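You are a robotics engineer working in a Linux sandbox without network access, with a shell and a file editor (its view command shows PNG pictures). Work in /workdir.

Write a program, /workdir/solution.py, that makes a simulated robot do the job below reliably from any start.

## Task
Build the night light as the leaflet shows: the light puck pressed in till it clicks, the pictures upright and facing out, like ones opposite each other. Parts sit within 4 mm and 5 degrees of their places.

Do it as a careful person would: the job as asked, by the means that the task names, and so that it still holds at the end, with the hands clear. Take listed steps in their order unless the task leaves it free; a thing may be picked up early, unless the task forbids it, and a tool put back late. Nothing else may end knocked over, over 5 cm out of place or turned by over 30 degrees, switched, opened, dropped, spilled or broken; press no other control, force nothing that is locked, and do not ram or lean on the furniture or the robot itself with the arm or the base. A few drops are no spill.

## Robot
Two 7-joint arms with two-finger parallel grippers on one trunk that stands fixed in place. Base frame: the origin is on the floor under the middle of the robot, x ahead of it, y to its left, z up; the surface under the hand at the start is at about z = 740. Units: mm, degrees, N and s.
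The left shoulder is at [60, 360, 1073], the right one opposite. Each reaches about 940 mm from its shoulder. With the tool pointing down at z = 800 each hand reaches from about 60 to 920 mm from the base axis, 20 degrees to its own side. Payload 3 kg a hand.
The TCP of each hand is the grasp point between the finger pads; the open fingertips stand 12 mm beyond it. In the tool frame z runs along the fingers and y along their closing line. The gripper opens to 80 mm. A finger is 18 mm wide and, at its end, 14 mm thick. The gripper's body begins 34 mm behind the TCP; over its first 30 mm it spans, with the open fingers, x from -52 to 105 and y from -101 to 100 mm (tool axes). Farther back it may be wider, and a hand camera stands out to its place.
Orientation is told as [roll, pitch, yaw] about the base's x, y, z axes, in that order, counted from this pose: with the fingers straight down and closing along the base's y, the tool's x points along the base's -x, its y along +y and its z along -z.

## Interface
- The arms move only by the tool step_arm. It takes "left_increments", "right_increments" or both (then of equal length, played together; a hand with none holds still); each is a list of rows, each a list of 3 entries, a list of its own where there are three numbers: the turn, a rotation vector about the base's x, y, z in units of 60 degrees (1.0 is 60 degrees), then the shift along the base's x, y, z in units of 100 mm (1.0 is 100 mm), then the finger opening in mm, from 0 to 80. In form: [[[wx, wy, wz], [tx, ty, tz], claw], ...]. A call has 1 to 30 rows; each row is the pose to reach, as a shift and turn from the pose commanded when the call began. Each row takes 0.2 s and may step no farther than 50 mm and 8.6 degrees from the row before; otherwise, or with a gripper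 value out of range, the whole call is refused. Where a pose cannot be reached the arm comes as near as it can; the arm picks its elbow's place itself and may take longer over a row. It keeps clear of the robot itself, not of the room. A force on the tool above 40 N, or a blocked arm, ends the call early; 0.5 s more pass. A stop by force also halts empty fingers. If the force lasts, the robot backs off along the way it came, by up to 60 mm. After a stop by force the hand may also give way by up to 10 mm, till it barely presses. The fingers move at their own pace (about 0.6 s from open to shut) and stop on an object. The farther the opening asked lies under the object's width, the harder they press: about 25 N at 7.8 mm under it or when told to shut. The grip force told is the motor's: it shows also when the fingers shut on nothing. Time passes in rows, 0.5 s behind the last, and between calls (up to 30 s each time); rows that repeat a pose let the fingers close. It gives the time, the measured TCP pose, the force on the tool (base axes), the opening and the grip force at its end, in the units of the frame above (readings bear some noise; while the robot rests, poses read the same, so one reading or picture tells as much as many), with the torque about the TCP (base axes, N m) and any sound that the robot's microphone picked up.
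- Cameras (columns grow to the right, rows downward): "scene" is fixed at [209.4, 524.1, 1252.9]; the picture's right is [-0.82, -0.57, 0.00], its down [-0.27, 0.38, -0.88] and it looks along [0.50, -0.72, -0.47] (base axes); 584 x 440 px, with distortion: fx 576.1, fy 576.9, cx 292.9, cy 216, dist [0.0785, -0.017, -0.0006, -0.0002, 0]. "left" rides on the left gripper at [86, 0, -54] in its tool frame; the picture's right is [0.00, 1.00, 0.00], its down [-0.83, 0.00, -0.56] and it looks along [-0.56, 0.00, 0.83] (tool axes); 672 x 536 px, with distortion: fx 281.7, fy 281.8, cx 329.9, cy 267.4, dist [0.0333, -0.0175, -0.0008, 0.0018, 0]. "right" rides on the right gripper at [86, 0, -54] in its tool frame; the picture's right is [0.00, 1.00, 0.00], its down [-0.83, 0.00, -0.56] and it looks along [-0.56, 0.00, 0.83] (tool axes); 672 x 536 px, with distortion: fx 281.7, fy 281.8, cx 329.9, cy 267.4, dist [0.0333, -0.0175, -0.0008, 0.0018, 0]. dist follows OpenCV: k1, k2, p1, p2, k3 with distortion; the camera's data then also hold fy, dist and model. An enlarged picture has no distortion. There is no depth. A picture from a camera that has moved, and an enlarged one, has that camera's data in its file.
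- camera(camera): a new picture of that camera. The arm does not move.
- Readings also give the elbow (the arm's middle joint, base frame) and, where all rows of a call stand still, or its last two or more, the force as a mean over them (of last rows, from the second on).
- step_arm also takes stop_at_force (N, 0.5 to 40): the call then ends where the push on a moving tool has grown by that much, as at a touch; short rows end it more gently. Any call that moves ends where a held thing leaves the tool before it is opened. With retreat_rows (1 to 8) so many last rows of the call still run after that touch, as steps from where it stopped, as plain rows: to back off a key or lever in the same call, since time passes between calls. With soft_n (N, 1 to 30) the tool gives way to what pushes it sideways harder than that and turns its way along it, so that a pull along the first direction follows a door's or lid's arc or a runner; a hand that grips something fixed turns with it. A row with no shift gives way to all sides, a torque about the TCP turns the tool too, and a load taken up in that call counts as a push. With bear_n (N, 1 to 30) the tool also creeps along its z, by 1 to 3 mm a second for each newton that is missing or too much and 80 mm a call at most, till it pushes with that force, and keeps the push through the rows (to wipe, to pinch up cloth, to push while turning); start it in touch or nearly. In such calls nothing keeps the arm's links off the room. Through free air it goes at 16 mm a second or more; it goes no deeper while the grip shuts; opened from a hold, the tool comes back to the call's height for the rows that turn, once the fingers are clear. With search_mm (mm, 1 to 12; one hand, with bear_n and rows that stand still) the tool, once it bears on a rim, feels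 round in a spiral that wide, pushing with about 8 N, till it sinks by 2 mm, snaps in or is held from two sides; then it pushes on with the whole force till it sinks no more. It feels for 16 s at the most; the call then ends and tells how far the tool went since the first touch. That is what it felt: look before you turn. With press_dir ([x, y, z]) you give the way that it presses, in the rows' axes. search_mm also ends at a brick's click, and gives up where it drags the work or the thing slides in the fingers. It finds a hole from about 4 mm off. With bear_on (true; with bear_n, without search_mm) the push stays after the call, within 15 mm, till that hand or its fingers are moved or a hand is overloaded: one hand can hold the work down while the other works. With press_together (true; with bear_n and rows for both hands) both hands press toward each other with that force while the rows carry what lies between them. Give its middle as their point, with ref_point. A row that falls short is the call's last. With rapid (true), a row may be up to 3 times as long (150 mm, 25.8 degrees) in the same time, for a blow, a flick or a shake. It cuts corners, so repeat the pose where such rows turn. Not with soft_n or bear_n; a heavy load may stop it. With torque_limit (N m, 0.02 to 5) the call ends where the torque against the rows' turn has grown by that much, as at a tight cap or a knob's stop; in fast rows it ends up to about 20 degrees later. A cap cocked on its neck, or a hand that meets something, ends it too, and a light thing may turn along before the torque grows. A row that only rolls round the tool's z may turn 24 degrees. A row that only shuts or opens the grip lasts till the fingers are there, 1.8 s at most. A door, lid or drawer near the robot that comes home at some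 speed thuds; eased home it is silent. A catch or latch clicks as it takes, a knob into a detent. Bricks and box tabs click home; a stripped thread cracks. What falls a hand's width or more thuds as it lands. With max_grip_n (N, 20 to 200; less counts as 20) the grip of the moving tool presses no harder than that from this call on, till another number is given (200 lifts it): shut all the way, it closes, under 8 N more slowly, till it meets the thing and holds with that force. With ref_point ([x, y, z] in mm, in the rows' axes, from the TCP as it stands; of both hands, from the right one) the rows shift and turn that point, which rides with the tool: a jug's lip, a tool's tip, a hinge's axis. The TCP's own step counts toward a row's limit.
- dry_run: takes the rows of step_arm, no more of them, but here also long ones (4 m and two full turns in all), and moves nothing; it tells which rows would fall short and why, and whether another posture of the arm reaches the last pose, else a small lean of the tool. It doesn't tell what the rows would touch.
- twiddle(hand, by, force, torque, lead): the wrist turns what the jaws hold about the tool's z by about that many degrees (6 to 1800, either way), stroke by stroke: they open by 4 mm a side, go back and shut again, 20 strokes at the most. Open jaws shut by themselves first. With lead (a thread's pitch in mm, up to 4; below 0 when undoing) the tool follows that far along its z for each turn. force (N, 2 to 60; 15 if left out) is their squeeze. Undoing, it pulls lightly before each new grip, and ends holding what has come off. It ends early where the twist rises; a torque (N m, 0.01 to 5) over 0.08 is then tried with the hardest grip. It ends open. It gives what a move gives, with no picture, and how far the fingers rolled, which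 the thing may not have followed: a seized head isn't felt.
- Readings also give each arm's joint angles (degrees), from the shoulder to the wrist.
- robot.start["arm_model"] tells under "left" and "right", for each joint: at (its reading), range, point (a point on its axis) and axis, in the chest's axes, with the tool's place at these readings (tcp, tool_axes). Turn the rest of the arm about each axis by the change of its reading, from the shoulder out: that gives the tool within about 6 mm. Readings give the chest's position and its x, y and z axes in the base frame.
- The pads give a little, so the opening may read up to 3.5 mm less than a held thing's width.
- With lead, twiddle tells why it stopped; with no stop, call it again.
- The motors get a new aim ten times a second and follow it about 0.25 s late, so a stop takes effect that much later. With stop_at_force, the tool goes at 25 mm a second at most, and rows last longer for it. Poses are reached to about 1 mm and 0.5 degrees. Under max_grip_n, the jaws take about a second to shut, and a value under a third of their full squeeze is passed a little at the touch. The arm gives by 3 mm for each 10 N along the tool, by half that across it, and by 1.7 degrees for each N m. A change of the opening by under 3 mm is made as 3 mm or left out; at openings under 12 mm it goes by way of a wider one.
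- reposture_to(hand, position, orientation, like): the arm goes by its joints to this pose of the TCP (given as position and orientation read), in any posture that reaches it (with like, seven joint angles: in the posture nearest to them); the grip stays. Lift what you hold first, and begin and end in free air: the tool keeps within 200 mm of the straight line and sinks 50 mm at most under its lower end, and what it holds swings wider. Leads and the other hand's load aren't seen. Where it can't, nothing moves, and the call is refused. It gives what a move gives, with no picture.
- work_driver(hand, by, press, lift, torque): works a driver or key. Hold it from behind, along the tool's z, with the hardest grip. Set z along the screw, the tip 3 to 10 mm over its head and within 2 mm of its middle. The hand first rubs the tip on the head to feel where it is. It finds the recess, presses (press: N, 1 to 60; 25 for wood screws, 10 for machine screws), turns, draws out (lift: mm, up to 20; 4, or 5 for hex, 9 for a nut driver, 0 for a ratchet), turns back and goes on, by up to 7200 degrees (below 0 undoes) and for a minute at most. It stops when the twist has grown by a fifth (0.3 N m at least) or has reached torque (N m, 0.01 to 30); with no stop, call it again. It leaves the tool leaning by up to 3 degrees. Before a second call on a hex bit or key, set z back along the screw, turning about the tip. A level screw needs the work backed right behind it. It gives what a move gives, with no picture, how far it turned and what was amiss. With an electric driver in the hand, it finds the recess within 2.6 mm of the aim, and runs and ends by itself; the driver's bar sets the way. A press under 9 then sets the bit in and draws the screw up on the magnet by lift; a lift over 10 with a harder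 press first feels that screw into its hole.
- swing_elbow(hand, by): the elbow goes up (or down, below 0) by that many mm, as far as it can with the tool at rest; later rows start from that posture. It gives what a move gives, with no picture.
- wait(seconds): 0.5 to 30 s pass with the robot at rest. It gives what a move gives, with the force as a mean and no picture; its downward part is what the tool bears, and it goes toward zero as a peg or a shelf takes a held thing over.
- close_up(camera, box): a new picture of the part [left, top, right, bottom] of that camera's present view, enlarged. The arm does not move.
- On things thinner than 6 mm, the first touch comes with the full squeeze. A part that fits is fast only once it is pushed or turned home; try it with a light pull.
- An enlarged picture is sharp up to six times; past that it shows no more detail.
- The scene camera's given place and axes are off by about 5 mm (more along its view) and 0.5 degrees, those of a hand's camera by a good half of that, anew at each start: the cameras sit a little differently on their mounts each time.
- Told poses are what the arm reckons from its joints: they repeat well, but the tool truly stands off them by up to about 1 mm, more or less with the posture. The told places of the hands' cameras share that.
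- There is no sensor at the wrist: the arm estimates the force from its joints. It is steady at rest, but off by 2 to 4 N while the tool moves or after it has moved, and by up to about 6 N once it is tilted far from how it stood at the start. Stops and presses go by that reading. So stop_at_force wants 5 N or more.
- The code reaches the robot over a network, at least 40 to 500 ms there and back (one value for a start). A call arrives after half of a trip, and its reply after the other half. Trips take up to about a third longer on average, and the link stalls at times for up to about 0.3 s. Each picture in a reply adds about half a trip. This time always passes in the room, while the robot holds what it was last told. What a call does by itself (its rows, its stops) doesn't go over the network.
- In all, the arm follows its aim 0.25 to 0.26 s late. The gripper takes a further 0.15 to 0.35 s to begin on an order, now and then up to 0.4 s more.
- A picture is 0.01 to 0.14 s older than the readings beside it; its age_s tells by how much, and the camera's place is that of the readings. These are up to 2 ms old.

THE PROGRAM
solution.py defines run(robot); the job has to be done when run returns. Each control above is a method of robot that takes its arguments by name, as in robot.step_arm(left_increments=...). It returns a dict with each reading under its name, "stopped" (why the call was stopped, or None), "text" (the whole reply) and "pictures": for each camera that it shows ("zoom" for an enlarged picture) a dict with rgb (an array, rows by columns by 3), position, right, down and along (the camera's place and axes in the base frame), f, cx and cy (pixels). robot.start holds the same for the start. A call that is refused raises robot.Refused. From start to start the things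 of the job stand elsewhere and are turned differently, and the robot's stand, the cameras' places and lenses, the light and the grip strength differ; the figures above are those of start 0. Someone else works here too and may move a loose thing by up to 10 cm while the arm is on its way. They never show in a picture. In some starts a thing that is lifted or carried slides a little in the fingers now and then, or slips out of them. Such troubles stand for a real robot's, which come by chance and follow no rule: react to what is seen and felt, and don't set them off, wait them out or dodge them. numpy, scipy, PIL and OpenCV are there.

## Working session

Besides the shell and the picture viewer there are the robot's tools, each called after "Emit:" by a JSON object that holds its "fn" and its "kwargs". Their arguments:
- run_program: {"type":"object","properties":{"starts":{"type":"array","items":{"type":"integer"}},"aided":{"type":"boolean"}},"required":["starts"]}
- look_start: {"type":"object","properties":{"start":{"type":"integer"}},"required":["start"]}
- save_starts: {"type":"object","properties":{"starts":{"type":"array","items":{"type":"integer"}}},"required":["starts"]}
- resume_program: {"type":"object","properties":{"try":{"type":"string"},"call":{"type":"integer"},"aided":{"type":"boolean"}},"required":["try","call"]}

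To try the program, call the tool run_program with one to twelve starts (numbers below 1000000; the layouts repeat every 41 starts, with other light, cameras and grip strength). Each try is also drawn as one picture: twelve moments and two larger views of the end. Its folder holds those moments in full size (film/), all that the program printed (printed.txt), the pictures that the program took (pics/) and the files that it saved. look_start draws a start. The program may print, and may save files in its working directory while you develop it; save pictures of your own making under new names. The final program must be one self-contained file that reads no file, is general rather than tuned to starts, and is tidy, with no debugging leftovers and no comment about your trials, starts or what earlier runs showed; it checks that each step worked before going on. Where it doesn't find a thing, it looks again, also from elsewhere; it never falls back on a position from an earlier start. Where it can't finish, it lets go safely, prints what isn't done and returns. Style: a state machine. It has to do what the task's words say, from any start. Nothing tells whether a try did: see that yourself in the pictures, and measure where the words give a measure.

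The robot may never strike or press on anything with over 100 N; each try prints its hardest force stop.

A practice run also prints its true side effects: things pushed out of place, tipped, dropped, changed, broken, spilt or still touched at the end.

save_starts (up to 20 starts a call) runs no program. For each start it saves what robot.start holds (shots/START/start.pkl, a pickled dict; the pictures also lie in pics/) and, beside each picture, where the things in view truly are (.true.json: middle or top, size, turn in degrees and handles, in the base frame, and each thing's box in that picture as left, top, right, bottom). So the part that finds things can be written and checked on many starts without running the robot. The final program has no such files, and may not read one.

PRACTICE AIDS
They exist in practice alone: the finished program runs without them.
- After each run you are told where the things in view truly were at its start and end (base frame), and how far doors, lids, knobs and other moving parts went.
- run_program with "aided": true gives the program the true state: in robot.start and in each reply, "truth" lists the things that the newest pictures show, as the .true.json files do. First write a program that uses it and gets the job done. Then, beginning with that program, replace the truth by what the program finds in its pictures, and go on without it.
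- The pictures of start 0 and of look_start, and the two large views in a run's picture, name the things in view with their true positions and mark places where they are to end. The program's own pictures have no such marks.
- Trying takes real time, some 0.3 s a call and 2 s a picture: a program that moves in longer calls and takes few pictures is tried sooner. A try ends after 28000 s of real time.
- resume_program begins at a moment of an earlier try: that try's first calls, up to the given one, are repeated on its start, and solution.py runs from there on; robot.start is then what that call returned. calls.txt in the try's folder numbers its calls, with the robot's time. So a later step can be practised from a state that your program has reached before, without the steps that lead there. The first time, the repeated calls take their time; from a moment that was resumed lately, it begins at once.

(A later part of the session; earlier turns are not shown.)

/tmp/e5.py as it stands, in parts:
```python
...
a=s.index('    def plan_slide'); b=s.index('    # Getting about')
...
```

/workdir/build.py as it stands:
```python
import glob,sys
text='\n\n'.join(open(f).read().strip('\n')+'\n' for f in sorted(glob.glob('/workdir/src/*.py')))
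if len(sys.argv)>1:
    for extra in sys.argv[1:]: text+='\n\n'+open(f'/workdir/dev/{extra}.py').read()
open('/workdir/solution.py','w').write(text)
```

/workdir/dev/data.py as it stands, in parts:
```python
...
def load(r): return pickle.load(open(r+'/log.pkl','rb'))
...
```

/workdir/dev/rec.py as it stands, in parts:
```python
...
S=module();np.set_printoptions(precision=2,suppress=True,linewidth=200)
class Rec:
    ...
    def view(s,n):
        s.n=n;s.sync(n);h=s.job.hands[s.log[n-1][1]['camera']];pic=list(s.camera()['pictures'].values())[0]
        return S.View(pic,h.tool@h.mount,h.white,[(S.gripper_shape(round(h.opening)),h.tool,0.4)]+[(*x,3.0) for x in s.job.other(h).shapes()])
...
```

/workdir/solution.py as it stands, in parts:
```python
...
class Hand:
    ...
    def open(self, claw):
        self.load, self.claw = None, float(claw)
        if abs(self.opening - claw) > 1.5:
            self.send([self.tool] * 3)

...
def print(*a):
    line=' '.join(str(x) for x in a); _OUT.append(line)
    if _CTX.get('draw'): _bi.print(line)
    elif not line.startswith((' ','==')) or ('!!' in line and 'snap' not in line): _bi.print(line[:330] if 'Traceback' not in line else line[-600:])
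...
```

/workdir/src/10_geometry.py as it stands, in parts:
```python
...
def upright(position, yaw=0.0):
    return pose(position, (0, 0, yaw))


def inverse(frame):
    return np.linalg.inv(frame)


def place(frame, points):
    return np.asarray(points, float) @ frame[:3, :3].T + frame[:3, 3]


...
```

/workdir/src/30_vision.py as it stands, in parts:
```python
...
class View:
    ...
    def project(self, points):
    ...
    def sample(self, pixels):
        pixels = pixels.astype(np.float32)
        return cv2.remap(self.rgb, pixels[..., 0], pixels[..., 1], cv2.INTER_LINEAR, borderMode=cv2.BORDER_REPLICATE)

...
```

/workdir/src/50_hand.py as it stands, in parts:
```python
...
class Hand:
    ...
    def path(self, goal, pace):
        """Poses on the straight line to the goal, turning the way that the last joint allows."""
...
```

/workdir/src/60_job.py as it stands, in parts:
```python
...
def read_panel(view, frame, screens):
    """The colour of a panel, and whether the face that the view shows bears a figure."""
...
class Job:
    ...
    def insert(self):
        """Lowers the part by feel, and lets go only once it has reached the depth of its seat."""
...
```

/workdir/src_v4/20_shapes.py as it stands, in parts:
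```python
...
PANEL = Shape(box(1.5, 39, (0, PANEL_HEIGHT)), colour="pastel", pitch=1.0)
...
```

Emit:
{"fn": "run_program", "kwargs": {"starts": [289,290,291,292,293,294,295,296,297,298,299,300], "aided": true}}

```text
start 289: the program ran to its end; ended at 547 s after 399 calls; force stops 0; side effects: none; picture: runs/027_start289/film.png
truly, at the start (base frame, mm): lamp base middle [621.0, 22.0, 750.0], turned 173.0 degrees; yellow diffuser middle [616.0, 178.0, 772.0], turned -148.0 degrees; lamp post middle [689.0, 298.0, 794.0], turned -86.0 degrees; lamp post middle [692.0, 254.0, 794.0], turned -86.0 degrees; lamp post middle [695.0, 210.0, 794.0], turned -86.0 degrees; lamp post middle [699.0, 166.0, 794.0], turned -86.0 degrees; whale panel middle [700.0, -149.0, 785.0], turned -90.0 degrees; jellyfish panel middle [654.0, -149.0, 785.0], turned -90.0 degrees; jellyfish panel middle [562.0, -149.0, 785.0], turned -90.0 degrees; whale panel middle [608.0, -149.0, 785.0], turned -90.0 degrees; lamp roof middle [631.0, -267.0, 768.0], turned -90.0 degrees; light puck middle [596.0, 265.0, 761.0], turned -86.0 degrees; green lamp tray middle [631.0, -215.0, 751.0], turned -90.0 degrees; beige lamp tray middle [639.0, 228.0, 749.0], turned -86.0 degrees
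truly, at the end (base frame, mm): lamp base middle [622.0, 19.0, 750.0], turned -157.0 degrees; yellow diffuser middle [622.0, 19.0, 800.0], turned -155.0 degrees; lamp post middle [564.0, 43.0, 796.0], turned -67.0 degrees; lamp post middle [599.0, -38.0, 796.0], turned 23.0 degrees; lamp post middle [646.0, 77.0, 796.0], turned 23.0 degrees; lamp post middle [680.0, -4.0, 796.0], turned 23.0 degrees; whale panel middle [606.0, 60.0, 801.0], turned -157.0 degrees; jellyfish panel middle [581.0, 3.0, 801.0], turned -66.0 degrees; jellyfish panel middle [663.0, 37.0, 801.0], turned 113.0 degrees; whale panel middle [640.0, -21.0, 801.0], turned 23.0 degrees; lamp roof middle [622.0, 20.0, 863.0], turned -157.0 degrees; light puck middle [622.0, 19.0, 771.0], turned -96.0 degrees; beige lamp tray middle [639.0, 228.0, 749.0], turned -86.0 degrees; green lamp tray middle [629.0, -215.0, 751.0], turned -90.0 degrees
LOCATE: the puck is not where it was
The night light is built.

start 290: the program ran to its end; ended at 507 s after 386 calls; force stops 0; side effects: none; picture: runs/027_start290/film.png
truly, at the start (base frame, mm): lamp base middle [683.0, 28.0, 750.0], turned -102.0 degrees; yellow diffuser middle [649.0, 223.0, 772.0], turned -161.0 degrees; lamp post middle [684.0, 346.0, 794.0], turned -87.0 degrees; lamp post middle [686.0, 302.0, 794.0], turned -87.0 degrees; lamp post middle [688.0, 258.0, 794.0], turned -87.0 degrees; lamp post middle [691.0, 214.0, 794.0], turned -87.0 degrees; whale panel middle [721.0, -114.0, 785.0], turned -91.0 degrees; jellyfish panel middle [675.0, -113.0, 785.0], turned -91.0 degrees; jellyfish panel middle [583.0, -112.0, 785.0], turned -91.0 degrees; whale panel middle [629.0, -113.0, 785.0], turned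 -91.0 degrees; lamp roof middle [651.0, -231.0, 768.0], turned -91.0 degrees; light puck middle [588.0, 303.0, 761.0], turned -155.0 degrees; green lamp tray middle [651.0, -179.0, 751.0], turned -91.0 degrees; beige lamp tray middle [632.0, 277.0, 749.0], turned -87.0 degrees
truly, at the end (base frame, mm): lamp base middle [685.0, 36.0, 750.0], turned -65.0 degrees; yellow diffuser middle [685.0, 37.0, 800.0], turned -16.0 degrees; lamp post middle [627.0, 58.0, 796.0], turned -65.0 degrees; lamp post middle [664.0, -22.0, 796.0], turned 24.0 degrees; lamp post middle [707.0, 95.0, 796.0], turned 25.0 degrees; lamp post middle [744.0, 15.0, 796.0], turned 25.0 degrees; whale panel middle [668.0, 77.0, 801.0], turned -156.0 degrees; jellyfish panel middle [645.0, 19.0, 801.0], turned -65.0 degrees; jellyfish panel middle [725.0, 54.0, 801.0], turned 115.0 degrees; whale panel middle [704.0, -4.0, 801.0], turned 24.0 degrees; lamp roof middle [685.0, 37.0, 863.0], turned -155.0 degrees; light puck middle [685.0, 36.0, 771.0], turned -161.0 degrees; beige lamp tray middle [633.0, 277.0, 749.0], turned -87.0 degrees
The night light is built.

start 291: the program ran to its end; ended at 496 s after 379 calls; force stops 0; side effects: none; picture: runs/027_start291/film.png
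truly, at the start (base frame, mm): lamp base middle [755.0, -13.0, 750.0], turned -25.0 degrees; yellow diffuser middle [669.0, 172.0, 772.0], turned -6.0 degrees; lamp post middle [787.0, 298.0, 794.0], turned -93.0 degrees; lamp post middle [785.0, 254.0, 794.0], turned -93.0 degrees; lamp post middle [783.0, 210.0, 794.0], turned -93.0 degrees; lamp post middle [781.0, 166.0, 794.0], turned -93.0 degrees; whale panel middle [804.0, -207.0, 785.0], turned -108.0 degrees; jellyfish panel middle [760.0, -193.0, 785.0], turned -108.0 degrees; jellyfish panel middle [673.0, -164.0, 785.0], turned -108.0 degrees; whale panel middle [716.0, -178.0, 785.0], turned -108.0 degrees; lamp roof middle [701.0, -298.0, 768.0], turned -108.0 degrees; light puck middle [691.0, 276.0, 761.0], turned -93.0 degrees; green lamp tray middle [718.0, -248.0, 751.0], turned -108.0 degrees; beige lamp tray middle [729.0, 235.0, 749.0], turned -93.0 degrees
truly, at the end (base frame, mm): lamp base middle [694.0, 16.0, 750.0], turned -49.0 degrees; yellow diffuser middle [694.0, 16.0, 800.0], turned -10.0 degrees; lamp post middle [698.0, 78.0, 796.0], turned -138.0 degrees; lamp post middle [632.0, 20.0, 796.0], turned -49.0 degrees; lamp post middle [757.0, 12.0, 796.0], turned -49.0 degrees; lamp post middle [691.0, -46.0, 796.0], turned -49.0 degrees; whale panel middle [728.0, 45.0, 801.0], turned 131.0 degrees; jellyfish panel middle [665.0, 48.0, 801.0], turned -139.0 degrees; jellyfish panel middle [724.0, -16.0, 801.0], turned 41.0 degrees; whale panel middle [662.0, -14.0, 801.0], turned -49.0 degrees; lamp roof middle [695.0, 16.0, 863.0], turned -139.0 degrees; light puck middle [694.0, 16.0, 771.0], turned -97.0 degrees
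The night light is built.

start 292: the program ran to its end; ended at 505 s after 377 calls; force stops 0; side effects: none; picture: runs/027_start292/film.png
truly, at the start (base frame, mm): lamp base middle [687.0, 0.0, 750.0], turned -95.0 degrees; yellow diffuser middle [640.0, 191.0, 772.0], turned 95.0 degrees; lamp post middle [727.0, 290.0, 794.0], turned -99.0 degrees; lamp post middle [720.0, 247.0, 794.0], turned -99.0 degrees; lamp post middle [713.0, 203.0, 794.0], turned -99.0 degrees; lamp post middle [707.0, 160.0, 794.0], turned -99.0 degrees; whale panel middle [770.0, -187.0, 785.0], turned -93.0 degrees; jellyfish panel middle [724.0, -184.0, 785.0], turned -93.0 degrees; jellyfish panel middle [632.0, -179.0, 785.0], turned -93.0 degrees; whale panel middle [678.0, -182.0, 785.0], turned -93.0 degrees; lamp roof middle [695.0, -301.0, 768.0], turned -93.0 degrees; light puck middle [629.0, 279.0, 761.0], turned -99.0 degrees; green lamp tray middle [697.0, -249.0, 751.0], turned -93.0 degrees; beige lamp tray middle [662.0, 233.0, 749.0], turned -99.0 degrees
truly, at the end (base frame, mm): lamp base middle [688.0, 2.0, 750.0], turned -71.0 degrees; yellow diffuser middle [687.0, 2.0, 800.0], turned 99.0 degrees; lamp post middle [632.0, 29.0, 796.0], turned -71.0 degrees; lamp post middle [660.0, -54.0, 796.0], turned 20.0 degrees; lamp post middle [715.0, 58.0, 796.0], turned 19.0 degrees; lamp post middle [744.0, -25.0, 796.0], turned 19.0 degrees; whale panel middle [674.0, 44.0, 801.0], turned -161.0 degrees; jellyfish panel middle [645.0, -13.0, 801.0], turned -71.0 degrees; jellyfish panel middle [729.0, 17.0, 801.0], turned 109.0 degrees; whale panel middle [702.0, -39.0, 801.0], turned 19.0 degrees; lamp roof middle [688.0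, 2.0, 862.0], turned -161.0 degrees; light puck middle [688.0, 2.0, 771.0], turned -111.0 degrees; beige lamp tray middle [663.0, 232.0, 749.0], turned -99.0 degrees
The night light is built.

start 293: the program ran to its end; ended at 606 s after 366 calls; force stops 0; side effects: none; picture: runs/027_start293/film.png
truly, at the start (base frame, mm): lamp base middle [669.0, 76.0, 750.0], turned -78.0 degrees; yellow diffuser middle [591.0, 240.0, 772.0], turned -90.0 degrees; lamp post middle [686.0, 346.0, 794.0], turned -90.0 degrees; lamp post middle [686.0, 302.0, 794.0], turned -90.0 degrees; lamp post middle [686.0, 258.0, 794.0], turned -90.0 degrees; lamp post middle [686.0, 214.0, 794.0], turned -90.0 degrees; whale panel middle [707.0, -92.0, 785.0], turned -85.0 degrees; jellyfish panel middle [661.0, -96.0, 785.0], turned -85.0 degrees; jellyfish panel middle [570.0, -103.0, 785.0], turned -85.0 degrees; whale panel middle [616.0, -100.0, 785.0], turned -85.0 degrees; lamp roof middle [648.0, -215.0, 768.0], turned -85.0 degrees; light puck middle [574.0, 312.0, 761.0], turned -43.0 degrees; green lamp tray middle [644.0, -163.0, 751.0], turned -85.0 degrees; beige lamp tray middle [631.0, 280.0, 749.0], turned -90.0 degrees
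truly, at the end (base frame, mm): lamp base middle [659.0, 72.0, 750.0], turned -67.0 degrees; yellow diffuser middle [659.0, 72.0, 800.0], turned -97.0 degrees; lamp post middle [601.0, 96.0, 796.0], turned -66.0 degrees; lamp post middle [636.0, 14.0, 796.0], turned 24.0 degrees; lamp post middle [682.0, 130.0, 796.0], turned 24.0 degrees; lamp post middle [717.0, 50.0, 796.0], turned 24.0 degrees; whale panel middle [642.0, 113.0, 801.0], turned -157.0 degrees; jellyfish panel middle [619.0, 54.0, 801.0], turned -67.0 degrees; jellyfish panel middle [699.0, 90.0, 801.0], turned 113.0 degrees; whale panel middle [677.0, 32.0, 801.0], turned 23.0 degrees; lamp roof middle [659.0, 72.0, 863.0], turned -157.0 degrees; light puck middle [659.0, 72.0, 771.0], turned -50.0 degrees; beige lamp tray middle [631.0, 280.0, 749.0], turned -90.0 degrees
The night light is built.

start 294: the program ran to its end; ended at 507 s after 385 calls; force stops 0; side effects: none; picture: runs/027_start294/film.png
truly, at the start (base frame, mm): lamp base middle [736.0, -30.0, 750.0], turned 47.0 degrees; yellow diffuser middle [698.0, 208.0, 772.0], turned 92.0 degrees; lamp post middle [736.0, 246.0, 794.0], turned -90.0 degrees; lamp post middle [736.0, 202.0, 794.0], turned -90.0 degrees; lamp post middle [736.0, 158.0, 794.0], turned -90.0 degrees; lamp post middle [736.0, 114.0, 794.0], turned -90.0 degrees; whale panel middle [771.0, -260.0, 785.0], turned -114.0 degrees; jellyfish panel middle [729.0, -241.0, 785.0], turned -114.0 degrees; jellyfish panel middle [645.0, -204.0, 785.0], turned -114.0 degrees; whale panel middle [687.0, -223.0, 785.0], turned -114.0 degrees; lamp roof middle [661.0, -340.0, 768.0], turned -114.0 degrees; light puck middle [621.0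, 237.0, 761.0], turned 69.0 degrees; green lamp tray middle [682.0, -292.0, 751.0], turned -114.0 degrees; beige lamp tray middle [681.0, 180.0, 749.0], turned -90.0 degrees
truly, at the end (base frame, mm): lamp base middle [675.0, -33.0, 750.0], turned 35.0 degrees; yellow diffuser middle [675.0, -33.0, 800.0], turned -112.0 degrees; lamp post middle [686.0, 29.0, 796.0], turned -145.0 degrees; lamp post middle [614.0, -22.0, 796.0], turned -54.0 degrees; lamp post middle [737.0, -43.0, 796.0], turned -55.0 degrees; lamp post middle [665.0, -94.0, 796.0], turned -55.0 degrees; whale panel middle [711.0, -7.0, 801.0], turned 125.0 degrees; jellyfish panel middle [650.0, 4.0, 801.0], turned -145.0 degrees; jellyfish panel middle [701.0, -68.0, 801.0], turned 35.0 degrees; whale panel middle [639.0, -58.0, 801.0], turned -55.0 degrees; lamp roof middle [675.0, -32.0, 862.0], turned -145.0 degrees; light puck middle [675.0, -33.0, 771.0], turned 57.0 degrees; green lamp tray middle [681.0, -292.0, 751.0], turned -113.0 degrees
The night light is built.

start 295: the program ran to its end; ended at 606 s after 393 calls; force stops 0; side effects: none; picture: runs/027_start295/film.png
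truly, at the start (base frame, mm): lamp base middle [758.0, -59.0, 750.0], turned -15.0 degrees; yellow diffuser middle [734.0, 136.0, 772.0], turned -103.0 degrees; lamp post middle [794.0, 248.0, 794.0], turned -89.0 degrees; lamp post middle [795.0, 204.0, 794.0], turned -89.0 degrees; lamp post middle [796.0, 160.0, 794.0], turned -89.0 degrees; lamp post middle [797.0, 116.0, 794.0], turned -89.0 degrees; whale panel middle [807.0, -213.0, 785.0], turned -88.0 degrees; jellyfish panel middle [761.0, -215.0, 785.0], turned -88.0 degrees; jellyfish panel middle [669.0, -219.0, 785.0], turned -88.0 degrees; whale panel middle [715.0, -217.0, 785.0], turned -88.0 degrees; lamp roof middle [743.0, -334.0, 768.0], turned -88.0 degrees; light puck middle [673.0, 200.0, 761.0], turned 84.0 degrees; green lamp tray middle [741.0, -282.0, 751.0], turned -88.0 degrees; beige lamp tray middle [740.0, 181.0, 749.0], turned -89.0 degrees
truly, at the end (base frame, mm): lamp base middle [688.0, -20.0, 750.0], turned -17.0 degrees; yellow diffuser middle [688.0, -20.0, 800.0], turned -105.0 degrees; lamp post middle [659.0, 35.0, 796.0], turned -108.0 degrees; lamp post middle [633.0, -49.0, 796.0], turned -17.0 degrees; lamp post middle [743.0, 9.0, 796.0], turned -17.0 degrees; lamp post middle [717.0, -75.0, 796.0], turned -17.0 degrees; whale panel middle [701.0, 22.0, 801.0], turned 163.0 degrees; jellyfish panel middle [646.0, -8.0, 801.0], turned -107.0 degrees; jellyfish panel middle [731.0, -33.0, 801.0], turned 73.0 degrees; whale panel middle [676.0, -62.0, 801.0], turned -17.0 degrees; lamp roof middle [688.0, -20.0, 862.0], turned -107.0 degrees; light puck middle [688.0, -20.0, 771.0], turned 80.0 degrees
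LOCATE: the diffuser is not where it was
The night light is built.

start 296: the program ran to its end; ended at 475 s after 379 calls; force stops 0; side effects: none; picture: runs/027_start296/film.png
truly, at the start (base frame, mm): lamp base middle [730.0, -82.0, 750.0], turned -144.0 degrees; yellow diffuser middle [707.0, 79.0, 772.0], turned 48.0 degrees; lamp post middle [773.0, 188.0, 794.0], turned -88.0 degrees; lamp post middle [774.0, 144.0, 794.0], turned -88.0 degrees; lamp post middle [775.0, 100.0, 794.0], turned -88.0 degrees; lamp post middle [777.0, 56.0, 794.0], turned -88.0 degrees; whale panel middle [808.0, -265.0, 785.0], turned -76.0 degrees; jellyfish panel middle [763.0, -276.0, 785.0], turned -76.0 degrees; jellyfish panel middle [674.0, -298.0, 785.0], turned -76.0 degrees; whale panel middle [718.0, -287.0, 785.0], turned -76.0 degrees; lamp roof middle [768.0, -396.0, 768.0], turned -76.0 degrees; light puck middle [682.0, 169.0, 761.0], turned -150.0 degrees; beige lamp tray middle [720.0, 121.0, 749.0], turned -88.0 degrees; green lamp tray middle [756.0, -346.0, 751.0], turned -76.0 degrees
truly, at the end (base frame, mm): lamp base middle [648.0, -85.0, 750.0], turned -133.0 degrees; yellow diffuser middle [648.0, -85.0, 800.0], turned 50.0 degrees; lamp post middle [586.0, -87.0, 796.0], turned -132.0 degrees; lamp post middle [650.0, -147.0, 796.0], turned -42.0 degrees; lamp post middle [646.0, -23.0, 796.0], turned -43.0 degrees; lamp post middle [710.0, -83.0, 796.0], turned -43.0 degrees; whale panel middle [616.0, -55.0, 801.0], turned -132.0 degrees; jellyfish panel middle [619.0, -117.0, 801.0], turned -43.0 degrees; jellyfish panel middle [678.0, -53.0, 801.0], turned 137.0 degrees; whale panel middle [680.0, -115.0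, 801.0], turned 48.0 degrees; lamp roof middle [649.0, -85.0, 863.0], turned -133.0 degrees; light puck middle [648.0, -85.0, 771.0], turned -148.0 degrees
The night light is built.

start 297: the program ran to its end; ended at 508 s after 384 calls; force stops 0; side effects: none; picture: runs/027_start297/film.png
truly, at the start (base frame, mm): lamp base middle [841.0, -80.0, 750.0], turned -70.0 degrees; yellow diffuser middle [675.0, 64.0, 772.0], turned 161.0 degrees; lamp post middle [766.0, 198.0, 794.0], turned -94.0 degrees; lamp post middle [763.0, 154.0, 794.0], turned -94.0 degrees; lamp post middle [760.0, 111.0, 794.0], turned -94.0 degrees; lamp post middle [757.0, 67.0, 794.0], turned -94.0 degrees; whale panel middle [803.0, -255.0, 785.0], turned -86.0 degrees; jellyfish panel middle [757.0, -258.0, 785.0], turned -86.0 degrees; jellyfish panel middle [665.0, -264.0, 785.0], turned -86.0 degrees; whale panel middle [711.0, -261.0, 785.0], turned -86.0 degrees; lamp roof middle [742.0, -377.0, 768.0], turned -86.0 degrees; light puck middle [670.0, 179.0, 761.0], turned -94.0 degrees; beige lamp tray middle [707.0, 137.0, 749.0], turned -94.0 degrees; green lamp tray middle [739.0, -325.0, 751.0], turned -86.0 degrees
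truly, at the end (base frame, mm): lamp base middle [655.0, -50.0, 750.0], turned -69.0 degrees; yellow diffuser middle [655.0, -50.0, 800.0], turned 167.0 degrees; lamp post middle [598.0, -25.0, 796.0], turned -69.0 degrees; lamp post middle [630.0, -107.0, 796.0], turned 20.0 degrees; lamp post middle [680.0, 7.0, 796.0], turned 21.0 degrees; lamp post middle [712.0, -75.0, 796.0], turned 21.0 degrees; whale panel middle [639.0, -9.0, 801.0], turned -159.0 degrees; jellyfish panel middle [614.0, -66.0, 801.0], turned -69.0 degrees; jellyfish panel middle [697.0, -34.0, 801.0], turned 111.0 degrees; whale panel middle [671.0, -91.0, 801.0], turned 22.0 degrees; lamp roof middle [656.0, -50.0, 862.0], turned -159.0 degrees; light puck middle [655.0, -50.0, 771.0], turned -103.0 degrees
The night light is built.

start 298: the program ran to its end; ended at 513 s after 381 calls; force stops 0; side effects: none; picture: runs/027_start298/film.png
truly, at the start (base frame, mm): lamp base middle [730.0, -28.0, 750.0], turned -164.0 degrees; yellow diffuser middle [676.0, 155.0, 772.0], turned -24.0 degrees; lamp post middle [786.0, 246.0, 794.0], turned -90.0 degrees; lamp post middle [786.0, 202.0, 794.0], turned -90.0 degrees; lamp post middle [786.0, 158.0, 794.0], turned -90.0 degrees; lamp post middle [786.0, 114.0, 794.0], turned -90.0 degrees; whale panel middle [803.0, -241.0, 785.0], turned -102.0 degrees; jellyfish panel middle [758.0, -232.0, 785.0], turned -102.0 degrees; jellyfish panel middle [668.0, -212.0, 785.0], turned -102.0 degrees; whale panel middle [713.0, -222.0, 785.0], turned -102.0 degrees; lamp roof middle [710.0, -342.0, 768.0], turned -102.0 degrees; light puck middle [691.0, 220.0, 761.0], turned -90.0 degrees; beige lamp tray middle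 [731.0, 180.0, 749.0], turned -90.0 degrees; green lamp tray middle [722.0, -291.0, 751.0], turned -102.0 degrees
truly, at the end (base frame, mm): lamp base middle [681.0, -9.0, 750.0], turned -164.0 degrees; yellow diffuser middle [681.0, -10.0, 800.0], turned -24.0 degrees; lamp post middle [626.0, 21.0, 796.0], turned -74.0 degrees; lamp post middle [651.0, -64.0, 796.0], turned 16.0 degrees; lamp post middle [711.0, 45.0, 796.0], turned 17.0 degrees; lamp post middle [735.0, -39.0, 796.0], turned 16.0 degrees; whale panel middle [669.0, 33.0, 801.0], turned -164.0 degrees; jellyfish panel middle [638.0, -21.0, 801.0], turned -74.0 degrees; jellyfish panel middle [723.0, 3.0, 801.0], turned 106.0 degrees; whale panel middle [693.0, -51.0, 801.0], turned 16.0 degrees; lamp roof middle [681.0, -9.0, 862.0], turned -164.0 degrees; light puck middle [681.0, -9.0, 771.0], turned -91.0 degrees
The night light is built.

start 299: the program ran to its end; ended at 1434 s after 600 calls; force stops 0; side effects: none; picture: runs/027_start299/film.png
truly, at the start (base frame, mm): lamp base middle [680.0, -168.0, 750.0], turned 160.0 degrees; yellow diffuser middle [628.0, 39.0, 772.0], turned -19.0 degrees; lamp post middle [671.0, 146.0, 794.0], turned -83.0 degrees; lamp post middle [676.0, 102.0, 794.0], turned -83.0 degrees; lamp post middle [681.0, 59.0, 794.0], turned -83.0 degrees; lamp post middle [687.0, 15.0, 794.0], turned -83.0 degrees; whale panel middle [703.0, -330.0, 785.0], turned -89.0 degrees; jellyfish panel middle [657.0, -331.0, 785.0], turned -89.0 degrees; jellyfish panel middle [565.0, -332.0, 785.0], turned -89.0 degrees; whale panel middle [611.0, -332.0, 785.0], turned -89.0 degrees; lamp roof middle [635.0, -449.0, 768.0],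 turned -89.0 degrees; light puck middle [580.0, 109.0, 761.0], turned -83.0 degrees; green lamp tray middle [635.0, -397.0, 751.0], turned -89.0 degrees
truly, at the end (base frame, mm): lamp base middle [607.0, -120.0, 750.0], turned 161.0 degrees; yellow diffuser middle [607.0, -121.0, 800.0], turned 142.0 degrees; lamp post middle [579.0, -65.0, 796.0], turned -108.0 degrees; lamp post middle [551.0, -148.0, 796.0], turned -19.0 degrees; lamp post middle [662.0, -93.0, 796.0], turned -19.0 degrees; lamp post middle [635.0, -176.0, 796.0], turned -18.0 degrees; whale panel middle [743.0, -276.0, 755.0], turned -103.0 degrees; jellyfish panel middle [566.0, -106.0, 801.0], turned -109.0 degrees; jellyfish panel middle [648.0, -135.0, 801.0], turned 72.0 degrees; whale panel middle [593.0, -162.0, 801.0], turned -19.0 degrees; lamp roof middle [634.0, -449.0, 768.0], turned -89.0 degrees; light puck middle [607.0, -120.0, 771.0], turned -95.0 degrees; green lamp tray middle [633.0, -397.0, 751.0], turned -90.0 degrees
  !![341] r [ 701.1 -331.4  946. ] [ 0.1 -0.2 90.3] F [-0.6 -0.3  0.2] o 0.0 30.4  stopped in row 3 (right hand): the held thing left the tool; the commanded pose is now the measured one  q [-21  26  26 105 -14  52 -79]
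CARRY: the right hand lost its part
LOCATE: the right hand has no way to get at the panel
LOCATE: the right hand has no way to get at the panel
LOCATE: the right hand has no way to get at the panel
LOCATE: the right hand has no way to get at the panel
LOCATE: the right hand has no way to get at the panel
LOCATE: the right hand has no way to get at the panel
LOCATE: the right hand has no way to get at the panel
Not fitted: panel, roof

start 300: the program ran to its end; ended at 625 s after 378 calls; force stops 0; side effects: none; picture: runs/027_start300/film.png
truly, at the start (base frame, mm): lamp base middle [724.0, -115.0, 750.0], turned 171.0 degrees; yellow diffuser middle [573.0, 98.0, 772.0], turned 16.0 degrees; lamp post middle [686.0, 196.0, 794.0], turned -90.0 degrees; lamp post middle [686.0, 152.0, 794.0], turned -90.0 degrees; lamp post middle [686.0, 108.0, 794.0], turned -90.0 degrees; lamp post middle [686.0, 64.0, 794.0], turned -90.0 degrees; whale panel middle [707.0, -306.0, 785.0], turned -106.0 degrees; jellyfish panel middle [663.0, -293.0, 785.0], turned -106.0 degrees; jellyfish panel middle [574.0, -267.0, 785.0], turned -106.0 degrees; whale panel middle [619.0, -280.0, 785.0], turned -106.0 degrees; lamp roof middle [608.0, -400.0, 768.0], turned -106.0 degrees; light puck middle [641.0, 120.0, 761.0], turned -174.0 degrees; beige lamp tray middle [631.0, 130.0, 749.0], turned -90.0 degrees; green lamp tray middle [622.0, -350.0, 751.0], turned -106.0 degrees
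truly, at the end (base frame, mm): lamp base middle [654.0, -57.0, 750.0], turned -165.0 degrees; yellow diffuser middle [654.0, -57.0, 800.0], turned 15.0 degrees; lamp post middle [600.0, -25.0, 796.0], turned -75.0 degrees; lamp post middle [622.0, -111.0, 796.0], turned 14.0 degrees; lamp post middle [685.0, -3.0, 796.0], turned 16.0 degrees; lamp post middle [707.0, -88.0, 796.0], turned 17.0 degrees; whale panel middle [643.0, -14.0, 801.0], turned -165.0 degrees; jellyfish panel middle [611.0, -67.0, 801.0], turned -75.0 degrees; jellyfish panel middle [697.0, -46.0, 801.0], turned 104.0 degrees; whale panel middle [665.0, -100.0, 801.0], turned 15.0 degrees; lamp roof middle [654.0, -57.0, 863.0], turned -75.0 degrees; light puck middle [654.0, -57.0, 771.0], turned -174.0 degrees; green lamp tray middle [622.0, -349.0, 751.0], turned -106.0 degrees
The night light is built.
```

```bash
cd /workdir && python3 dev/judge.py runs/027_* | grep -v 'leaflet\|spool\|coil\|hub\|lamp base\|parts tray' | cut -c1-220
```

```text
## 027_start289 OK (14 seen) ['67:snap'] calls 399 t 547.3 {'locate': 12, 'make_room': 3, 'next_part': 13, 'survey': 2, 'withdraw': 1}
      [25] light puck [581, 219, 761] yaw -86 tilt 0
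## 027_start290 OK (13 seen) ['53:snap'] calls 386 t 507.2 {'withdraw': 1}
## 027_start291 OK (12 seen) ['54:snap'] calls 379 t 495.9 {'withdraw': 1}
## 027_start292 OK (13 seen) ['57:snap'] calls 377 t 504.6 {'withdraw': 1}
## 027_start293 OK (13 seen) ['50:snap'] calls 366 t 605.9 {'withdraw': 1}
## 027_start294 OK (13 seen) ['56:snap'] calls 385 t 507.3 {'withdraw': 1}
## 027_start295 OK (12 seen) ['60:snap'] calls 393 t 605.5 {'locate': 12, 'make_room': 3, 'next_part': 13, 'survey': 2, 'withdraw': 1}
      [67] yellow diffuser [722, 166, 772] yaw -103 tilt 0
      [68] yellow diffuser [707, 201, 772] yaw -104 tilt 0
      [69] yellow diffuser [703, 212, 772] yaw -104 tilt 0
## 027_start296 OK (12 seen) ['55:snap'] calls 379 t 475.1 {'withdraw': 1}
## 027_start297 OK (12 seen) ['55:snap'] calls 384 t 508.0 {'withdraw': 1}
## 027_start298 OK (12 seen) ['54:snap'] calls 381 t 512.5 {'withdraw': 1}
## 027_start299 BAD [('whale panel', [103.2, 135.4], 740.0, 6, 105), ('whale panel', 'faces in'), ('lamp roof', [-132.6, 302.3], 744.0, 20, 0), ('whale panel', 'not opposite')] (13 seen) ['56:snap'] calls 600 t 1433.9 {'
      [341] whale panel [742, -276, 757] yaw -102 tilt 99
      [342] whale panel [743, -276, 755] yaw -103 tilt 105
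## 027_start300 OK (13 seen) ['55:snap'] calls 378 t 624.8 {'withdraw': 1}
```

```bash
cd /workdir && cp -r src/. src_v4/ && python3 build.py && cp solution.py dev/solution_v4_clean.py && ls runs/027_start299/pics | grep png | sed -n '95,125p' | tr '\n' ' '; grep -n '^== ' runs/027_start299/trace.txt | sed -n '/\[33[0-9]\]/,+8p' | head -12; python3 - <<'EOF'
import pickle,numpy as np
st=pickle.load(open('/workdir/shots/0/start.pkl','rb'))
print(st['arm_model']['right']['range'])
st,log=pickle.load(open('/workdir/runs/027_start299/log.pkl','rb'))
for x in log[345][2]['truth'] or log[344][2]['truth']:
    if 'panel' in x['name'] and x['tilt']>5: print(x)
EOF
```

```text
413_zoom.png 417_zoom.png 419_zoom.png 422_zoom.png 424_zoom.png 428_right.png 429_left.png 432_right.png 434_right.png 437_right.png 439_right.png 442_zoom.png 444_zoom.png 446_zoom.png 449_zoom.png 453_zoom.png 455_zoom.png 457_zoom.png 459_zoom.png 464_right.png 465_left.png 468_right.png 470_right.png 472_right.png 474_right.png 478_zoom.png 480_zoom.png 482_zoom.png 484_zoom.png 488_zoom.png 490_zoom.png [[-164.0, 164.0], [-99.0, 99.0], [-164.0, 164.0], [6.0, 174.0], [-164.0, 164.0], [-33.0, 179.0], [-209.0, 119.0]]
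{'name': 'whale panel', 'centre': [743.0, -276.0, 755.0], 'size': [78.0, 3.0, 83.0], 'yaw': -103.0, 'tilt': 105, 'foot_top_z': [740.0, 770.0]}
```

View /workdir/runs/027_start299/film.png

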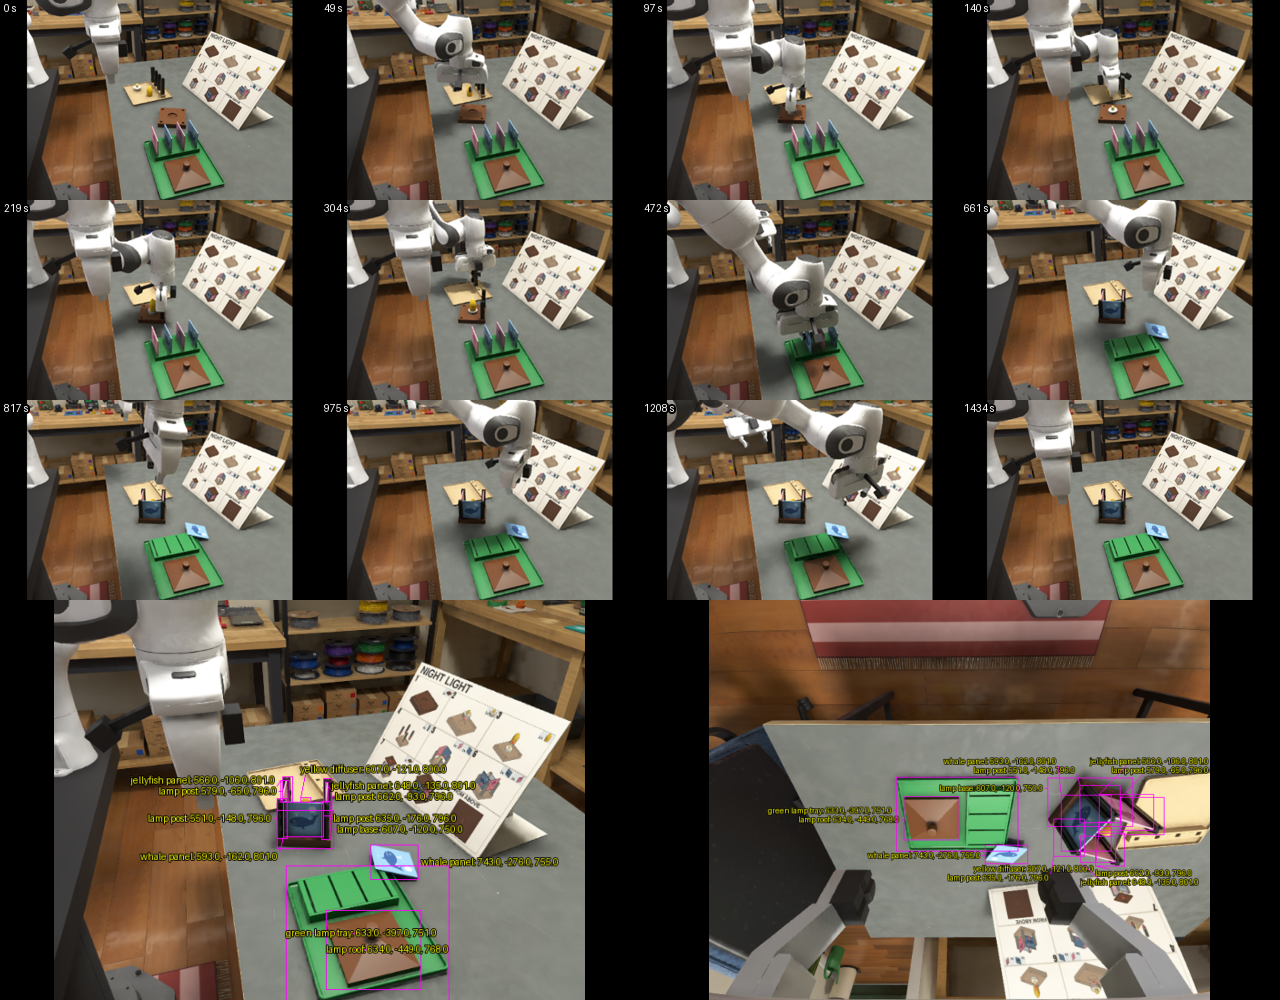

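```bash
cd /workdir && ls runs/027_start299/pics | grep png | sed -n '72,90p' | tr '\n' ' '; grep -n '^== seek' runs/027_start299/trace.txt | head -1; sed -n '/^== seek/,/^== make_room/p' runs/027_start299/trace.txt | grep fit | head -14 | cut -c1-170; python3 - <<'EOF'
import cv2,numpy as np,glob
fs=[f for f in sorted(glob.glob('/workdir/runs/027_start299/pics/*_zoom.png')) if 360<int(f.split('/')[-1][:3])<382][:4]
print(fs)
cv2.imwrite('/tmp/m.png',np.vstack([np.hstack([cv2.resize(cv2.imread(f),(560,446)) for f in fs[i:i+2]]) for i in (0,2)]))
EOF
```

```text
334_zoom.png 335_zoom.png 336_zoom.png 338_zoom.png 343_zoom.png 352_zoom.png 353_zoom.png 355_zoom.png 356_zoom.png 367_zoom.png 368_zoom.png 369_zoom.png 371_zoom.png 379_zoom.png 392_right.png 393_left.png 397_right.png 399_right.png 401_right.png 532:== seek panel [347] cpu 43
    fit[356] PANEL at [ 701.26 -339.08  740.91] yaw 3.5 lean [-2.21 -2.43] moved [ 2.86 -0.64 -3.11] [-2.27 -2.38  2.51] support 0.31
    fit[356] PANEL at [ 717.88 -237.59  771.23] yaw 22.0 lean [91.88  0.47] moved [-4.55  1.41  5.17] [-0.56  1.1  -0.42] support 0.36
    fit[356] PANEL at [ 704.06 -265.52  762.33] yaw -178.0 lean [132.29  -9.88] moved [-0.71  0.84 -2.73] [-1.16 -1.45 -0.29] support 0.92
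    fit[356] PANEL at [ 781.97 -285.87  742.22] yaw -178.0 lean [-11.12 -75.3 ] moved [-0.16 -0.55  1.71] [-1.68 -3.71 -0.7 ] support 0.92
    fit[365] PANEL at [ 704.17 -266.19  763.06] yaw 179.3 lean [133.52 -13.75] moved [ 0.11 -0.67  0.73] [ 0.67  0.02 -0.07] support 0.84
    fit[365] PANEL at [ 718.66 -272.92  755.52] yaw 77.8 lean [ 18.12 100.67] moved [14.6  -7.4  -6.81] [-1.37 -1.48  1.55] support 0.09
    fit[365] PANEL at [ 704.17 -266.19  763.06] yaw -0.7 lean [133.52 -13.75] moved [ 0.11 -0.67  0.73] [ 0.67  0.02 -0.07] support 0.84
    fit[365] PANEL at [ 718.66 -272.93  755.51] yaw -102.2 lean [ 18.11 100.67] moved [14.6  -7.4  -6.82] [-1.36 -1.48  1.56] support 0.09
    fit[365] PANEL at [ 782.05 -286.4   742.7 ] yaw 179.3 lean [-12.32 -74.88] moved [ 0.08 -0.53  0.47] [ 0.67  0.02 -0.07] support 0.84
    fit[365] PANEL at [ 797.59 -291.6   737.9 ] yaw -102.2 lean [-20.56 -74.99] moved [15.61 -5.73 -4.33] [-1.37 -1.48  1.55] support 0.09
    fit[365] PANEL at [ 782.05 -286.4   742.7 ] yaw -0.7 lean [-12.32 -74.88] moved [ 0.08 -0.53  0.47] [ 0.67  0.02 -0.07] support 0.84
    fit[365] PANEL at [ 797.59 -291.6   737.9 ] yaw 77.8 lean [-20.56 -74.99] moved [15.61 -5.73 -4.33] [-1.37 -1.48  1.55] support 0.09
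    fit[389] PANEL at [ 782.   -286.4   742.09] yaw 0.9 lean [-11.46 -75.25] moved [-0.22  0.5  -0.41] [-0.61 -0.45  0.2 ] support 0.92
    fit[389] PANEL at [ 704.01 -266.34  762.17] yaw -179.1 lean [132.82 -11.32] moved [-0.6   0.24 -1.78] [-1.96 -1.03  0.16] support 0.92
['/workdir/runs/027_start299/pics/367_zoom.png', '/workdir/runs/027_start299/pics/368_zoom.png', '/workdir/runs/027_start299/pics/369_zoom.png', '/workdir/runs/027_start299/pics/371_zoom.png']
```

View /tmp/m.png

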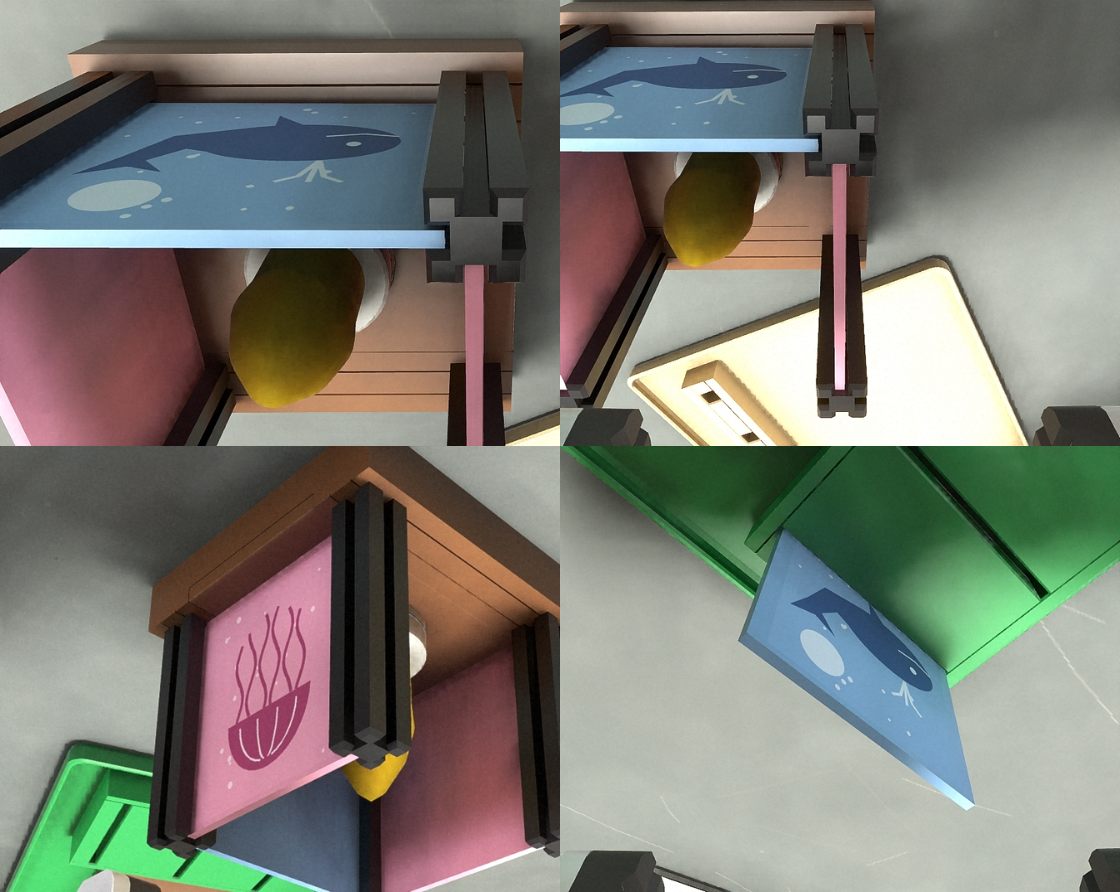

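```bash
cd /workdir && cat > /tmp/fig.py <<'EOF'
import sys,glob,re; sys.path.insert(0,'/workdir/dev')
from rec import *
from scipy import ndimage
ims=[];out={'pink':[],'blue':[]}
for run in sorted(glob.glob('/workdir/runs/026_*'))+sorted(glob.glob('/workdir/runs/027_*'))[:4]:
    R=Rec(run); st=''
    for l in open(run+'/trace.txt'):
        if l.startswith('=='): st=l[3:]
        m=re.match(r'\s+fit\[(\d+)\] PANEL at \[(.*?)\] yaw (\S+)',l)
        if m and st.startswith('locate'):
            n=int(m[1]); v=R.view(n); f=S.upright([float(x) for x in m[2].split()],float(m[3]))
            col,fig=S.read_panel(v,f,[])
            if S.place(S.inverse(f),v.frame[:3,3])[0]>0: f=f@S.HALF_TURN
            y,z=np.meshgrid(np.arange(-32.,33),np.arange(76.,6,-1)); rgb=v.sample(v.project(S.place(f,np.stack([0*y,y,z],-1))))
            if fig:
                g=cv2.GaussianBlur(rgb[...,1],(3,3),0.7); d=(g<0.8*ndimage.grey_closing(g,(25,25)))&(z>20)
                out[col].append((round(z[d].mean(),1),round(y[d].mean(),1)))
                if len(ims)<8: ims.append(np.vstack([np.clip(rgb*150,0,255).astype(np.uint8),np.dstack([d*255]*3).astype(np.uint8)]))
for k in out: a=np.array(out[k]); print(k,len(a),a.min(0),a.max(0))
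cv2.imwrite('/tmp/m.png',cv2.resize(np.hstack(ims),None,fx=2,fy=2)[...,::-1])
EOF
python3 /tmp/fig.py
```

```text
pink 32 [48.6 -5.2] [51.7  2.4]
blue 32 [37.  -2.1] [42.4 -0.1]
```

View /tmp/m.png

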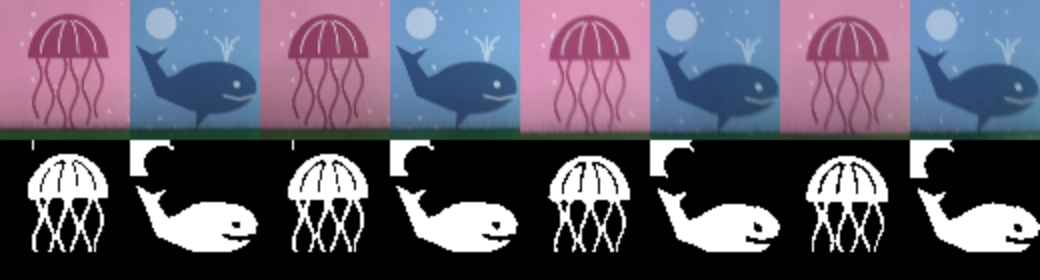

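```bash
cd /workdir; ls; wc -l src/*.py solution.py; diff solution.py dev/solution_v4_clean.py && echo same
```

```text
build.py
dev
mont.py
pics
runs
shots
solution.py
src
src_v1
src_v2
src_v3
src_v4
start0
truth.txt
   111 src/10_geometry.py
   143 src/20_shapes.py
   198 src/30_vision.py
   109 src/40_finding.py
   173 src/50_hand.py
   788 src/60_job.py
  1529 solution.py
  3051 total
same
```

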